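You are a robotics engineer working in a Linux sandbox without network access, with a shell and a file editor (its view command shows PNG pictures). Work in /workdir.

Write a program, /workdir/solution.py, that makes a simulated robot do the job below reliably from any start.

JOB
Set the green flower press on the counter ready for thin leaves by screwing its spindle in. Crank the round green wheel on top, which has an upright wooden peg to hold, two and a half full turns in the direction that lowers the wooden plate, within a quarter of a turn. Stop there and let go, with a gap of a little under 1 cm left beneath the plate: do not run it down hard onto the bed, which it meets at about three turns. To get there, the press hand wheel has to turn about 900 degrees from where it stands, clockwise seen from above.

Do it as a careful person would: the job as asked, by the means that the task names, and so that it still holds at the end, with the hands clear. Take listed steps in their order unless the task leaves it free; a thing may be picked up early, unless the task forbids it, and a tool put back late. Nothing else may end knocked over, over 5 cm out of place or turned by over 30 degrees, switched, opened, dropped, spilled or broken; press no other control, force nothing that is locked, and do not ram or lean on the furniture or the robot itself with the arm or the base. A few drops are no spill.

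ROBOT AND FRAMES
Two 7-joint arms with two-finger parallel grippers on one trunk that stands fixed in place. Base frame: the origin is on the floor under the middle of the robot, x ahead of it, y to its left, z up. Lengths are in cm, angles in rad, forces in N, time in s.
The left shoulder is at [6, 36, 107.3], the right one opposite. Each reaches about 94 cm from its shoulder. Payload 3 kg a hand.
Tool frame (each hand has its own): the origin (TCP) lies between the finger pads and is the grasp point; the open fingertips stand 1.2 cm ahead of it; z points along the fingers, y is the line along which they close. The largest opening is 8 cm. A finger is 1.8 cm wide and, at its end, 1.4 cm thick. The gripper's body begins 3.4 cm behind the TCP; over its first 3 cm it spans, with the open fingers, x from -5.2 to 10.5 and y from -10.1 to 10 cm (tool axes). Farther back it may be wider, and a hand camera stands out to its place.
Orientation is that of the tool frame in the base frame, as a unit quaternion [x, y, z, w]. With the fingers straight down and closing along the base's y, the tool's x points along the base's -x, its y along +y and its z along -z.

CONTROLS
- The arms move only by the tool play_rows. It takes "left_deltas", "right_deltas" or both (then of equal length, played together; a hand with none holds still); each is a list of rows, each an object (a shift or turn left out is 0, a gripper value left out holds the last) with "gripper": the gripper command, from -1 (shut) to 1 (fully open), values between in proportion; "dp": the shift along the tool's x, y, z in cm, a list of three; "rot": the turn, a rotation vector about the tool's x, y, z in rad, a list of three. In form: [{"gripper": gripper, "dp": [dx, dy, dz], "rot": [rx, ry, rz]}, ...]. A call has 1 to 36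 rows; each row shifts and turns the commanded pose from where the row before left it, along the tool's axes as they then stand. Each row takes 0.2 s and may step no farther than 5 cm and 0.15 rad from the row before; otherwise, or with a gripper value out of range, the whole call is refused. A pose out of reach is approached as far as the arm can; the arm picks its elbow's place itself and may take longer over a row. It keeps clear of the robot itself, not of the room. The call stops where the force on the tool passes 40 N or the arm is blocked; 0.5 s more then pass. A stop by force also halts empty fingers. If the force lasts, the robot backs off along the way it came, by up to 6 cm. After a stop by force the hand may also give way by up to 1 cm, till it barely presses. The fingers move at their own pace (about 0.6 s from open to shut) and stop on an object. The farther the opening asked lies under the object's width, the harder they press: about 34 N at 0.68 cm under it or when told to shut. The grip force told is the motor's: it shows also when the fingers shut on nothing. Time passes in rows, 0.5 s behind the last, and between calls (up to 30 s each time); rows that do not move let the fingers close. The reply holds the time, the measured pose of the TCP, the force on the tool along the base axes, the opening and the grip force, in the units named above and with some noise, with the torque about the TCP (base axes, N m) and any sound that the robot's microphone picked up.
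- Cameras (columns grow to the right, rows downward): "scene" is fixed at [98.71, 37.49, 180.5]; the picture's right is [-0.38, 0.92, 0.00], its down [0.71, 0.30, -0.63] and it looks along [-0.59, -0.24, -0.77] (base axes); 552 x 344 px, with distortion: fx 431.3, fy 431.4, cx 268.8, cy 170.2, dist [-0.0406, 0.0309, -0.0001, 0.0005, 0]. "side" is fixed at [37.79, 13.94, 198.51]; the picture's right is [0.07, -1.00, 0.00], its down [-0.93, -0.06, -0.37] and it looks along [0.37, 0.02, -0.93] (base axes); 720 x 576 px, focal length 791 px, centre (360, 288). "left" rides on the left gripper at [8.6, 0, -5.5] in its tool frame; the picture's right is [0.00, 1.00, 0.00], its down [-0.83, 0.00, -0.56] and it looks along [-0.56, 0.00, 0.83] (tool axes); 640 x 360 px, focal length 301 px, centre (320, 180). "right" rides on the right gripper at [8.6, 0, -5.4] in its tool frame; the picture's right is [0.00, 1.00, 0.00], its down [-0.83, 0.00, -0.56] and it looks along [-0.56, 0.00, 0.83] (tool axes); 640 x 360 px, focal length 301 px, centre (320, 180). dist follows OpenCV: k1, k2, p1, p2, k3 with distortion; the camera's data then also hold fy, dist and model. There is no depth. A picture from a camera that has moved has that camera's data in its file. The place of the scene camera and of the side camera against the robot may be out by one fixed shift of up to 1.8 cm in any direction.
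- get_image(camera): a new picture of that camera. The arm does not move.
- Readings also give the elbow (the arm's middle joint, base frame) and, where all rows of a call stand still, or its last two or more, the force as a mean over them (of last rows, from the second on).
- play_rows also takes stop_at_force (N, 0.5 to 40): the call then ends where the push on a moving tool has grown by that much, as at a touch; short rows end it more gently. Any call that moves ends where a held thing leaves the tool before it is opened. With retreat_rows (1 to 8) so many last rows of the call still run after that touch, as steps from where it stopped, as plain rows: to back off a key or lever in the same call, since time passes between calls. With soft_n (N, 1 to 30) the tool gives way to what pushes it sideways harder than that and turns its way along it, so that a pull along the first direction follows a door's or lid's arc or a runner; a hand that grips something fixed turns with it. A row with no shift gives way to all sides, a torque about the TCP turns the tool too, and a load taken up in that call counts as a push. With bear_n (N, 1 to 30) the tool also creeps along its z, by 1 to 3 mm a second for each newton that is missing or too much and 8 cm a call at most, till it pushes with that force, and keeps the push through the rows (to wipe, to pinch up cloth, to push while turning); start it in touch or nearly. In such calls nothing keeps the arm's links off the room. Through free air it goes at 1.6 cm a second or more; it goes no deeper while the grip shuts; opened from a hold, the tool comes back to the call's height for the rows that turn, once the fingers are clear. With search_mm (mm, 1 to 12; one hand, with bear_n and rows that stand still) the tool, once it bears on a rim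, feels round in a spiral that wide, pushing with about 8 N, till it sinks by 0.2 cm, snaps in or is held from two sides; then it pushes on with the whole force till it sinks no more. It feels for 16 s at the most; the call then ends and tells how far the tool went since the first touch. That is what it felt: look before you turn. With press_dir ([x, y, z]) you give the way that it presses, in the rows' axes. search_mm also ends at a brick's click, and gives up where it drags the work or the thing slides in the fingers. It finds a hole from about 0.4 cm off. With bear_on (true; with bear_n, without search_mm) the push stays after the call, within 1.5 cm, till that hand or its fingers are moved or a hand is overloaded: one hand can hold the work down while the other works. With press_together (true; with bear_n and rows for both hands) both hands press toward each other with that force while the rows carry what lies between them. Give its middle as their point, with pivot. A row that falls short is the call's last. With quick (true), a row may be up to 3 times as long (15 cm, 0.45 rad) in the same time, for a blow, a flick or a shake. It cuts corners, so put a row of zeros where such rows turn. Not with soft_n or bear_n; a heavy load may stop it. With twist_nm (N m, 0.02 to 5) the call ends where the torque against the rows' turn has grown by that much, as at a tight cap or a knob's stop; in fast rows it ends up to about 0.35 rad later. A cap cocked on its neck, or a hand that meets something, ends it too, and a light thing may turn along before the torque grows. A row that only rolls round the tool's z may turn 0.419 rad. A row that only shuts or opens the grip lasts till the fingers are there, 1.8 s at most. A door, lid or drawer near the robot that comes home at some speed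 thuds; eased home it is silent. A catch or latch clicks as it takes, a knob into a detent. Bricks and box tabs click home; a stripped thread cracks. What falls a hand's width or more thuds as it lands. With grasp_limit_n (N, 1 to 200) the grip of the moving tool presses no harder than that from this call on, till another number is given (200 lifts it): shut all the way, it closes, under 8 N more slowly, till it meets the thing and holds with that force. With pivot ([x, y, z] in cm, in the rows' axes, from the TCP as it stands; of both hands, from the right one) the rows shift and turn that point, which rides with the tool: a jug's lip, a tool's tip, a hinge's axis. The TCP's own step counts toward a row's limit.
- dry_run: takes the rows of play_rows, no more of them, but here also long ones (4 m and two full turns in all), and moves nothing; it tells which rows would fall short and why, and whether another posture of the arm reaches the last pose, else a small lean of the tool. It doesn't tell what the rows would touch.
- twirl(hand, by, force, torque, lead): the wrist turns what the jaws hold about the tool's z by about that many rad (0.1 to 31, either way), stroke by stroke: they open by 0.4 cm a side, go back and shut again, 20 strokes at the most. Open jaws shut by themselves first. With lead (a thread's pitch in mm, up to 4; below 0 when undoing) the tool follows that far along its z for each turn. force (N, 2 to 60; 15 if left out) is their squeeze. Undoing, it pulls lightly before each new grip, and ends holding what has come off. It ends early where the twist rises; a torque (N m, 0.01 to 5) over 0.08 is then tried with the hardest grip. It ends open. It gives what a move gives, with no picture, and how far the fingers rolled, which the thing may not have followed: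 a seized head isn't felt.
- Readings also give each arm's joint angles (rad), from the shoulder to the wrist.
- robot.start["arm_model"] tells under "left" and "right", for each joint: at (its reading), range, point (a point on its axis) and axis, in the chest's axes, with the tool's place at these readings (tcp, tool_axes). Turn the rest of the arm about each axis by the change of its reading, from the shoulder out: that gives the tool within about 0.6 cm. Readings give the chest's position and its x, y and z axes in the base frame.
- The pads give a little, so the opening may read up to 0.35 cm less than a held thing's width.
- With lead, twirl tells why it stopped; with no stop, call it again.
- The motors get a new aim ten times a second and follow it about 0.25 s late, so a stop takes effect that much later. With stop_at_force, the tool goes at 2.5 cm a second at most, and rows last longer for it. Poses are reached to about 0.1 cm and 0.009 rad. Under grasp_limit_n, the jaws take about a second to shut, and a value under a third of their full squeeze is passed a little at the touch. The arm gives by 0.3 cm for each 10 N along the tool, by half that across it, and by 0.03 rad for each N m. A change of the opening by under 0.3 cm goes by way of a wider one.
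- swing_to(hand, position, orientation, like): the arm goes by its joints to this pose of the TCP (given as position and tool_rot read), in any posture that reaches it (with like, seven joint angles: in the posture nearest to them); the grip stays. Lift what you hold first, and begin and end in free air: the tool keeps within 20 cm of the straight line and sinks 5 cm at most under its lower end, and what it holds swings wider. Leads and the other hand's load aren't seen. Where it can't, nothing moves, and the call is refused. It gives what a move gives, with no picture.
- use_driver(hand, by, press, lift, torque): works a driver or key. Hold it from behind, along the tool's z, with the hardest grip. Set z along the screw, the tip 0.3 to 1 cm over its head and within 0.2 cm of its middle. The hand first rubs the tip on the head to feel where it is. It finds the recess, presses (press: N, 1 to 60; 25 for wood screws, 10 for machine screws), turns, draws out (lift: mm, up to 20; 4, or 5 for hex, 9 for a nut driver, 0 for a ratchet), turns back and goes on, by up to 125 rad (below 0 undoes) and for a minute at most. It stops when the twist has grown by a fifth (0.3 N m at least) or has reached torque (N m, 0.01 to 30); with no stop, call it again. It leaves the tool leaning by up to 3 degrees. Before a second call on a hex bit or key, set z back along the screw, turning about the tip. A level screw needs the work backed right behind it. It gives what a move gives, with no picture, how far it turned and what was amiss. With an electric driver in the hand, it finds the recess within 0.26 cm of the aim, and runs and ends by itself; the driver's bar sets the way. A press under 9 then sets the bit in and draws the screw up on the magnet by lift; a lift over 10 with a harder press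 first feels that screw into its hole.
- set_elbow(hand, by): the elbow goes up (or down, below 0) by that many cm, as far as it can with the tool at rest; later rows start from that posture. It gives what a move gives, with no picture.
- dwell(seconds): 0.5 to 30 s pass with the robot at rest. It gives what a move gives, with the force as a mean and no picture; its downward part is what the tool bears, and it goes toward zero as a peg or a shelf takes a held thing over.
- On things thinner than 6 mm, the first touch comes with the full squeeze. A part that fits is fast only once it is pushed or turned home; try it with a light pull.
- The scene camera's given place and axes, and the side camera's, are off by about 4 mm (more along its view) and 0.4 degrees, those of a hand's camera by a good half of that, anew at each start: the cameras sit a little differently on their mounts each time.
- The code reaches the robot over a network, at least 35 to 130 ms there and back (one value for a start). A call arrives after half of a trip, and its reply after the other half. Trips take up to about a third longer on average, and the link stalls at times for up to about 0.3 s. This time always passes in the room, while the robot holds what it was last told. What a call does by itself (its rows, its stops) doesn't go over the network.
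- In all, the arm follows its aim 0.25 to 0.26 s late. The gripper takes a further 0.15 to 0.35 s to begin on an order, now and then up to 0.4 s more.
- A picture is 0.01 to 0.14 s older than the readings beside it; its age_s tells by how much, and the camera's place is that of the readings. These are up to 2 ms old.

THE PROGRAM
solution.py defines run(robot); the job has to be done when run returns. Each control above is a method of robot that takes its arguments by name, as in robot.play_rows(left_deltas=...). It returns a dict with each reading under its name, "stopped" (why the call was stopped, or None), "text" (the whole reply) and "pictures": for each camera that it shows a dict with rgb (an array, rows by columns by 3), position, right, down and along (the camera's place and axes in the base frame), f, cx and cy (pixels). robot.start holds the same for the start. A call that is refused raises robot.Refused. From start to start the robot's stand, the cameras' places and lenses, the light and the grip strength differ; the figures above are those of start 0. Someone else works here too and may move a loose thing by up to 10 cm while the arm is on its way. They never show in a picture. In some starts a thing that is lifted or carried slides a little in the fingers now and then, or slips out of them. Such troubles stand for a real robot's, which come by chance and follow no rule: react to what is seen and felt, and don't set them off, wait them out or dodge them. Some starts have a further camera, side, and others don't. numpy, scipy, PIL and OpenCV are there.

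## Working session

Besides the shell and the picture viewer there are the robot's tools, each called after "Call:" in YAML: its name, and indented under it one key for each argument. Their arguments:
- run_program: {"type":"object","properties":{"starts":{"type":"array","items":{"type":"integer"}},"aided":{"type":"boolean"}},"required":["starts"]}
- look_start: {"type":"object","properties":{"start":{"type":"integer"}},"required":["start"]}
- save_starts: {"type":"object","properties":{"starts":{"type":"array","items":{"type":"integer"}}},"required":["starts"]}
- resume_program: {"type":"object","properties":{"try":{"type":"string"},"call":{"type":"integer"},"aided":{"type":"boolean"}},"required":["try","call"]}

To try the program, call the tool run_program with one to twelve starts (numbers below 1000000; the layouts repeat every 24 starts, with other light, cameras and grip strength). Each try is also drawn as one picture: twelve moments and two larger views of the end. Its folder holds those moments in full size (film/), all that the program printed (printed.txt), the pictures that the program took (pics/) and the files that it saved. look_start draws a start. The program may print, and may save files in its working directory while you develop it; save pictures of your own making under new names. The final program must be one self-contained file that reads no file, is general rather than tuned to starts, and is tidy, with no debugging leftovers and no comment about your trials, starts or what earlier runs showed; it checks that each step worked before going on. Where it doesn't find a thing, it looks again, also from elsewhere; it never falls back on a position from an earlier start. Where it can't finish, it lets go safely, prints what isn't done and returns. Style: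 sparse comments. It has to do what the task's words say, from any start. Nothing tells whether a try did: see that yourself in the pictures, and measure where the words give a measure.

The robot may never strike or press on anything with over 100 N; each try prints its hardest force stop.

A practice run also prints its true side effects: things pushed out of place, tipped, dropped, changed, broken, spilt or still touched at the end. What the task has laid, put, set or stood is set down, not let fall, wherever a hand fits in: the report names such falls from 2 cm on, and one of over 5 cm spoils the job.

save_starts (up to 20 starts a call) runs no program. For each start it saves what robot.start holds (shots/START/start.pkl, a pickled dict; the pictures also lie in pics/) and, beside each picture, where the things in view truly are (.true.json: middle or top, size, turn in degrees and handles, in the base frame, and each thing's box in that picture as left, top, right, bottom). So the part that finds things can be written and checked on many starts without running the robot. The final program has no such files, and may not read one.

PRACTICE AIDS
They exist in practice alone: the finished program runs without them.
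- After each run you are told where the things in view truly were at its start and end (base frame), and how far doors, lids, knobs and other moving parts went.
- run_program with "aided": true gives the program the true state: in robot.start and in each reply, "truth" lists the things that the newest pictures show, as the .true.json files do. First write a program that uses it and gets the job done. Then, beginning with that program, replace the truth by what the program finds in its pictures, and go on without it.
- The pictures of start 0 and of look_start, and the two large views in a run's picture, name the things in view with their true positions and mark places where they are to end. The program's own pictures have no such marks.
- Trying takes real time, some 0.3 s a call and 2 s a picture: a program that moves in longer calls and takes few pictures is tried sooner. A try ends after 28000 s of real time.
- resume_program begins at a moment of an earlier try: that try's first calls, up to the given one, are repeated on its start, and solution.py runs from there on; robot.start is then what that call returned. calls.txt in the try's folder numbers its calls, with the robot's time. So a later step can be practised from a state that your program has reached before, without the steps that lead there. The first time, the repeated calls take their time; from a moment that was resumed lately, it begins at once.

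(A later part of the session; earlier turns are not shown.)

View /workdir/runs/012_start987654/film.png

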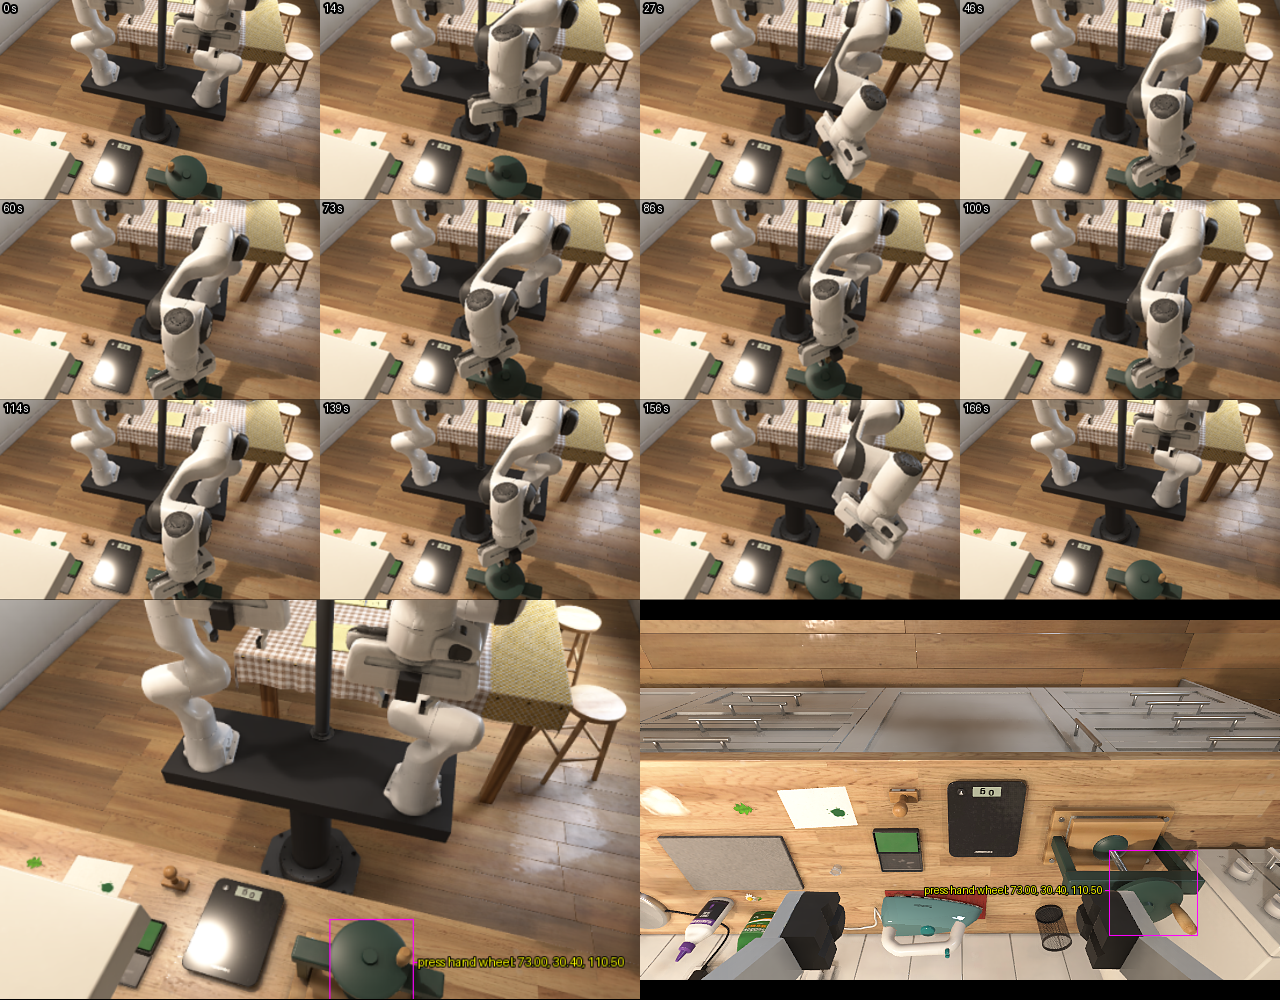

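Call:
run_program:
  starts: [480000,480025,480051,480077,480103,480129,480154,480179,480204,480229,480254,480283]

```text
start 480000: the program ran to its end; ended at 148 s after 69 calls; force stops 0; side effects: none; picture: runs/013_start480000/film.png
truly, at the start (base frame, cm): press hand wheel middle [73.0, 29.6, 114.5], turned to 0.0 degrees (shut 0.0, open 1092.0); microwave power dial middle [75.1, 57.6, 110.4], turned to 180.0 degrees (shut 0.0, open 180.0); press platen middle [73.0, 30.0, 99.0], slid to 0.0 (shut 0.0, open 4.8); microwave timer dial middle [75.1, 57.6, 100.7], turned to 0.0 degrees (shut 0.0, open 300.0)
truly, at the end (base frame, cm): press hand wheel middle [73.0, 30.4, 110.5], turned to 896.1 degrees (shut 0.0, open 1092.0); microwave power dial middle [75.1, 57.6, 110.4], turned to 180.0 degrees (shut 0.0, open 180.0); press platen middle [73.0, 30.0, 95.0], slid to 3.98 (shut 0.0, open 4.8); microwave timer dial middle [75.1, 57.6, 100.7], turned to 0.0 degrees (shut 0.0, open 300.0)
truly, parts that move: press hand wheel turns from 0 (shut) to 1092 (open) degrees: 0 at the start, 0 to 896.1 on the way, 896.1 at the end; microwave power dial turns from 0 (shut) to 180 (open) degrees: 180 at the start, 180 to 180 on the way, 180 at the end; press platen slides from 0 (shut) to 48 (open) mm: 0 at the start, 0 to 39.8 on the way, 39.8 at the end; microwave timer dial turns from 0 (shut) to 300 (open) degrees: 0 at the start, 0 to 0 on the way, 0 at the end; letter scale tare button slides from 0 (shut) to 2 (open) mm: -0 at the start, -0 to -0 on the way, -0 at the end
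The strokes add up to 900 of 900 degrees.
The press is set: the wheel has turned 898 degrees and sunk 4.0 cm.

start 480025: the program ran to its end; ended at 150 s after 73 calls; force stops 0; side effects: none; picture: runs/013_start480025/film.png
truly, at the start (base frame, cm): press hand wheel middle [73.0, 19.6, 114.5], turned to 0.0 degrees (shut 0.0, open 1092.0)
truly, at the end (base frame, cm): press hand wheel middle [73.0, 20.4, 110.5], turned to 895.9 degrees (shut 0.0, open 1092.0)
truly, parts that move: press hand wheel turns from 0 (shut) to 1092 (open) degrees: 0 at the start, 0 to 895.9 on the way, 895.9 at the end; press platen slides from 0 (shut) to 48 (open) mm: 0 at the start, 0 to 39.8 on the way, 39.8 at the end; microwave power dial turns from 0 (shut) to 180 (open) degrees: 180 at the start, 180 to 180 on the way, 180 at the end; microwave timer dial turns from 0 (shut) to 300 (open) degrees: 0 at the start, 0 to 0 on the way, 0 at the end; letter scale tare button slides from 0 (shut) to 2 (open) mm: -0 at the start, -0 to -0 on the way, -0 at the end
The strokes add up to 900 of 900 degrees.
The press is set: the wheel has turned 898 degrees and sunk 4.0 cm.

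start 480051: the program ran to its end; ended at 152 s after 71 calls; force stops 0; side effects: none; picture: runs/013_start480051/film.png
truly, at the start (base frame, cm): press hand wheel middle [73.0, 29.6, 114.5], turned to 0.0 degrees (shut 0.0, open 1092.0); letter scale tare button middle [59.4, -4.5, 92.9], slid to -0.0 (shut 0.0, open 0.2); rubber stamp middle [61.0, -17.0, 94.9], turned -90.0 degrees; press platen middle [73.0, 30.0, 99.0], slid to 0.0 (shut 0.0, open 4.8); microwave power dial middle [75.0, 57.7, 110.4], turned to 180.0 degrees (shut 0.0, open 180.0)
truly, at the end (base frame, cm): press hand wheel middle [73.0, 30.4, 110.5], turned to 897.0 degrees (shut 0.0, open 1092.0); letter scale tare button middle [59.4, -4.5, 92.9], slid to -0.0 (shut 0.0, open 0.2); rubber stamp middle [61.0, -17.0, 94.9], turned -90.0 degrees; microwave power dial middle [75.0, 57.7, 110.4], turned to 180.0 degrees (shut 0.0, open 180.0)
truly, parts that move: press hand wheel turns from 0 (shut) to 1092 (open) degrees: 0 at the start, 0 to 897 on the way, 897 at the end; letter scale tare button slides from 0 (shut) to 2 (open) mm: -0 at the start, -0 to -0 on the way, -0 at the end; press platen slides from 0 (shut) to 48 (open) mm: 0 at the start, 0 to 39.9 on the way, 39.9 at the end; microwave power dial turns from 0 (shut) to 180 (open) degrees: 180 at the start, 180 to 180 on the way, 180 at the end; microwave timer dial turns from 0 (shut) to 300 (open) degrees: 0 at the start, 0 to 0 on the way, 0 at the end
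The strokes add up to 900 of 900 degrees.
The press is set: the wheel has turned 898 degrees and sunk 4.1 cm.

start 480077: the program ran to its end; ended at 150 s after 72 calls; force stops 0; side effects: none; picture: runs/013_start480077/film.png
truly, at the start (base frame, cm): press hand wheel middle [73.0, 24.6, 114.5], turned to 0.0 degrees (shut 0.0, open 1092.0)
truly, at the end (base frame, cm): press hand wheel middle [73.0, 25.4, 110.5], turned to 897.3 degrees (shut 0.0, open 1092.0)
truly, parts that move: press hand wheel turns from 0 (shut) to 1092 (open) degrees: 0 at the start, 0 to 897.3 on the way, 897.3 at the end; press platen slides from 0 (shut) to 48 (open) mm: 0 at the start, 0 to 39.9 on the way, 39.9 at the end; microwave power dial turns from 0 (shut) to 180 (open) degrees: 180 at the start, 180 to 180 on the way, 180 at the end; microwave timer dial turns from 0 (shut) to 300 (open) degrees: 0 at the start, 0 to 0 on the way, 0 at the end; letter scale tare button slides from 0 (shut) to 2 (open) mm: -0 at the start, -0 to -0 on the way, -0 at the end
The strokes add up to 900 of 900 degrees.
The press is set: the wheel has turned 898 degrees and sunk 4.0 cm.

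start 480103: the program ran to its end; ended at 155 s after 72 calls; force stops 0; side effects: none; picture: runs/013_start480103/film.png
truly, at the start (base frame, cm): press hand wheel middle [73.0, 19.6, 114.5], turned to 0.0 degrees (shut 0.0, open 1092.0); letter scale tare button middle [59.4, -14.5, 92.9], slid to -0.0 (shut 0.0, open 0.2)
truly, at the end (base frame, cm): press hand wheel middle [73.0, 20.4, 110.5], turned to 896.8 degrees (shut 0.0, open 1092.0); letter scale tare button middle [59.4, -14.5, 92.9], slid to -0.0 (shut 0.0, open 0.2)
truly, parts that move: press hand wheel turns from 0 (shut) to 1092 (open) degrees: 0 at the start, 0 to 896.8 on the way, 896.8 at the end; letter scale tare button slides from 0 (shut) to 2 (open) mm: -0 at the start, -0 to -0 on the way, -0 at the end; press platen slides from 0 (shut) to 48 (open) mm: 0 at the start, 0 to 39.9 on the way, 39.9 at the end; microwave power dial turns from 0 (shut) to 180 (open) degrees: 180 at the start, 180 to 180 on the way, 180 at the end; microwave timer dial turns from 0 (shut) to 300 (open) degrees: 0 at the start, 0 to 0 on the way, 0 at the end
The strokes add up to 900 of 900 degrees.
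The press is set: the wheel has turned 899 degrees and sunk 4.0 cm.

start 480129: the program ran to its end; ended at 148 s after 70 calls; force stops 0; side effects: none; picture: runs/013_start480129/film.png
truly, at the start (base frame, cm): press hand wheel middle [73.0, 29.6, 114.5], turned to 0.0 degrees (shut 0.0, open 1092.0); letter scale tare button middle [59.4, -4.5, 92.9], slid to -0.0 (shut 0.0, open 0.2); rubber stamp middle [61.0, -17.0, 94.9], turned -90.0 degrees
truly, at the end (base frame, cm): press hand wheel middle [73.0, 30.4, 110.5], turned to 897.8 degrees (shut 0.0, open 1092.0); letter scale tare button middle [59.4, -4.5, 92.9], slid to -0.0 (shut 0.0, open 0.2); rubber stamp middle [61.0, -17.0, 94.9], turned -90.0 degrees
truly, parts that move: press hand wheel turns from 0 (shut) to 1092 (open) degrees: 0 at the start, 0 to 897.8 on the way, 897.8 at the end; letter scale tare button slides from 0 (shut) to 2 (open) mm: -0 at the start, -0 to -0 on the way, -0 at the end; microwave power dial turns from 0 (shut) to 180 (open) degrees: 180 at the start, 180 to 180 on the way, 180 at the end; press platen slides from 0 (shut) to 48 (open) mm: 0 at the start, 0 to 39.9 on the way, 39.9 at the end; microwave timer dial turns from 0 (shut) to 300 (open) degrees: 0 at the start, 0 to 0 on the way, 0 at the end
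The strokes add up to 900 of 900 degrees.
The press is set: the wheel has turned 900 degrees and sunk 3.9 cm.

start 480154: the program ran to its end; ended at 157 s after 71 calls; force stops 0; side effects: none; picture: runs/013_start480154/film.png
truly, at the start (base frame, cm): press hand wheel middle [73.0, 19.6, 114.5], turned to 0.0 degrees (shut 0.0, open 1092.0); letter scale tare button middle [59.4, -14.5, 92.9], slid to -0.0 (shut 0.0, open 0.2)
truly, at the end (base frame, cm): press hand wheel middle [73.0, 20.4, 110.5], turned to 896.0 degrees (shut 0.0, open 1092.0); letter scale tare button middle [59.4, -14.5, 92.9], slid to -0.0 (shut 0.0, open 0.2)
truly, parts that move: press hand wheel turns from 0 (shut) to 1092 (open) degrees: 0 at the start, 0 to 896 on the way, 896 at the end; letter scale tare button slides from 0 (shut) to 2 (open) mm: -0 at the start, -0 to -0 on the way, -0 at the end; press platen slides from 0 (shut) to 48 (open) mm: 0 at the start, 0 to 39.8 on the way, 39.8 at the end; microwave power dial turns from 0 (shut) to 180 (open) degrees: 180 at the start, 180 to 180 on the way, 180 at the end; microwave timer dial turns from 0 (shut) to 300 (open) degrees: 0 at the start, 0 to 0 on the way, 0 at the end
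The strokes add up to 900 of 900 degrees.
The press is set: the wheel has turned 898 degrees and sunk 4.0 cm.

start 480179: the program ran to its end; ended at 170 s after 72 calls; force stops 0; side effects: none; picture: runs/013_start480179/film.png
truly, at the start (base frame, cm): press hand wheel middle [73.0, 24.6, 114.5], turned to 0.0 degrees (shut 0.0, open 1092.0)
truly, at the end (base frame, cm): press hand wheel middle [73.0, 25.4, 110.5], turned to 896.9 degrees (shut 0.0, open 1092.0)
truly, parts that move: press hand wheel turns from 0 (shut) to 1092 (open) degrees: 0 at the start, 0 to 896.9 on the way, 896.9 at the end; microwave power dial turns from 0 (shut) to 180 (open) degrees: 180 at the start, 180 to 180 on the way, 180 at the end; press platen slides from 0 (shut) to 48 (open) mm: 0 at the start, 0 to 39.9 on the way, 39.9 at the end; microwave timer dial turns from 0 (shut) to 300 (open) degrees: 0 at the start, 0 to 0 on the way, 0 at the end; letter scale tare button slides from 0 (shut) to 2 (open) mm: -0 at the start, -0 to -0 on the way, -0 at the end
The strokes add up to 900 of 900 degrees.
The press is set: the wheel has turned 898 degrees and sunk 4.0 cm.

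start 480204: the program ran to its end; ended at 154 s after 71 calls; force stops 0; side effects: none; picture: runs/013_start480204/film.png
truly, at the start (base frame, cm): press hand wheel middle [73.0, 29.6, 114.5], turned to 0.0 degrees (shut 0.0, open 1092.0)
truly, at the end (base frame, cm): press hand wheel middle [73.0, 30.4, 110.5], turned to 897.1 degrees (shut 0.0, open 1092.0)
truly, parts that move: press hand wheel turns from 0 (shut) to 1092 (open) degrees: 0 at the start, 0 to 897.1 on the way, 897.1 at the end; press platen slides from 0 (shut) to 48 (open) mm: 0 at the start, 0 to 39.9 on the way, 39.9 at the end; microwave power dial turns from 0 (shut) to 180 (open) degrees: 180 at the start, 180 to 180 on the way, 180 at the end; microwave timer dial turns from 0 (shut) to 300 (open) degrees: 0 at the start, 0 to 0 on the way, 0 at the end; letter scale tare button slides from 0 (shut) to 2 (open) mm: -0 at the start, -0 to -0 on the way, -0 at the end
The strokes add up to 900 of 900 degrees.
The press is set: the wheel has turned 898 degrees and sunk 4.0 cm.

start 480229: the program ran to its end; ended at 159 s after 73 calls; force stops 0; side effects: none; picture: runs/013_start480229/film.png
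truly, at the start (base frame, cm): press hand wheel middle [73.0, 19.6, 114.5], turned to 0.0 degrees (shut 0.0, open 1092.0); microwave power dial middle [75.1, 47.6, 110.4], turned to 180.0 degrees (shut 0.0, open 180.0); letter scale tare button middle [59.4, -14.5, 92.9], slid to -0.0 (shut 0.0, open 0.2); press platen middle [73.0, 20.0, 99.0], slid to 0.0 (shut 0.0, open 4.8)
truly, at the end (base frame, cm): press hand wheel middle [73.0, 20.4, 110.5], turned to 898.2 degrees (shut 0.0, open 1092.0); microwave power dial middle [75.1, 47.6, 110.4], turned to 180.0 degrees (shut 0.0, open 180.0); letter scale tare button middle [59.4, -14.5, 92.9], slid to -0.0 (shut 0.0, open 0.2)
truly, parts that move: press hand wheel turns from 0 (shut) to 1092 (open) degrees: 0 at the start, 0 to 898.2 on the way, 898.2 at the end; microwave power dial turns from 0 (shut) to 180 (open) degrees: 180 at the start, 180 to 180 on the way, 180 at the end; letter scale tare button slides from 0 (shut) to 2 (open) mm: -0 at the start, -0 to -0 on the way, -0 at the end; press platen slides from 0 (shut) to 48 (open) mm: 0 at the start, 0 to 39.9 on the way, 39.9 at the end; microwave timer dial turns from 0 (shut) to 300 (open) degrees: 0 at the start, 0 to 0 on the way, 0 at the end
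The strokes add up to 900 of 900 degrees.
The press is set: the wheel has turned 900 degrees and sunk 4.0 cm.

start 480254: the program ran to its end; ended at 152 s after 71 calls; force stops 0; side effects: none; picture: runs/013_start480254/film.png
truly, at the start (base frame, cm): press hand wheel middle [73.0, 24.6, 114.5], turned to 0.0 degrees (shut 0.0, open 1092.0); microwave power dial middle [75.0, 52.7, 110.4], turned to 180.0 degrees (shut 0.0, open 180.0); press platen middle [73.0, 25.0, 99.0], slid to 0.0 (shut 0.0, open 4.8)
truly, at the end (base frame, cm): press hand wheel middle [73.0, 25.4, 110.5], turned to 897.8 degrees (shut 0.0, open 1092.0); microwave power dial middle [75.0, 52.7, 110.4], turned to 180.0 degrees (shut 0.0, open 180.0)
truly, parts that move: press hand wheel turns from 0 (shut) to 1092 (open) degrees: 0 at the start, 0 to 897.8 on the way, 897.8 at the end; microwave power dial turns from 0 (shut) to 180 (open) degrees: 180 at the start, 180 to 180 on the way, 180 at the end; press platen slides from 0 (shut) to 48 (open) mm: 0 at the start, 0 to 39.9 on the way, 39.9 at the end; microwave timer dial turns from 0 (shut) to 300 (open) degrees: 0 at the start, 0 to 0 on the way, 0 at the end; letter scale tare button slides from 0 (shut) to 2 (open) mm: -0 at the start, -0 to -0 on the way, -0 at the end
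The strokes add up to 900 of 900 degrees.
The press is set: the wheel has turned 899 degrees and sunk 4.1 cm.

start 480283: the program ran to its end; ended at 153 s after 71 calls; force stops 0; side effects: none; picture: runs/013_start480283/film.png
truly, at the start (base frame, cm): press hand wheel middle [73.0, 19.6, 114.5], turned to 0.0 degrees (shut 0.0, open 1092.0); letter scale tare button middle [59.4, -14.5, 92.9], slid to -0.0 (shut 0.0, open 0.2); rubber stamp middle [61.0, -27.0, 94.9], turned -90.0 degrees
truly, at the end (base frame, cm): press hand wheel middle [73.0, 20.4, 110.5], turned to 896.8 degrees (shut 0.0, open 1092.0); letter scale tare button middle [59.4, -14.5, 92.9], slid to -0.0 (shut 0.0, open 0.2); rubber stamp middle [61.0, -27.0, 94.9], turned -90.0 degrees
truly, parts that move: press hand wheel turns from 0 (shut) to 1092 (open) degrees: 0 at the start, 0 to 896.8 on the way, 896.8 at the end; letter scale tare button slides from 0 (shut) to 2 (open) mm: -0 at the start, -0 to -0 on the way, -0 at the end; microwave power dial turns from 0 (shut) to 180 (open) degrees: 180 at the start, 180 to 180 on the way, 180 at the end; press platen slides from 0 (shut) to 48 (open) mm: 0 at the start, 0 to 39.9 on the way, 39.9 at the end; microwave timer dial turns from 0 (shut) to 300 (open) degrees: 0 at the start, 0 to 0 on the way, 0 at the end
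The strokes add up to 900 of 900 degrees.
The press is set: the wheel has turned 898 degrees and sunk 4.0 cm.
```

```bash
cd /workdir && cmp solution.py dev/v2.py && echo identical && python3 -m py_compile solution.py && echo compiles && wc -l solution.py && grep -nE "open\(|truth|pickle|imwrite|\.save\(" solution.py; ls runs | tail -4
```

```text
identical
compiles
423 solution.py
267:    def open(self):
285:        self.open()
293:        self.open()
366:    arm.open()
380:            arm.open()
013_start480204
013_start480229
013_start480254
013_start480283
```

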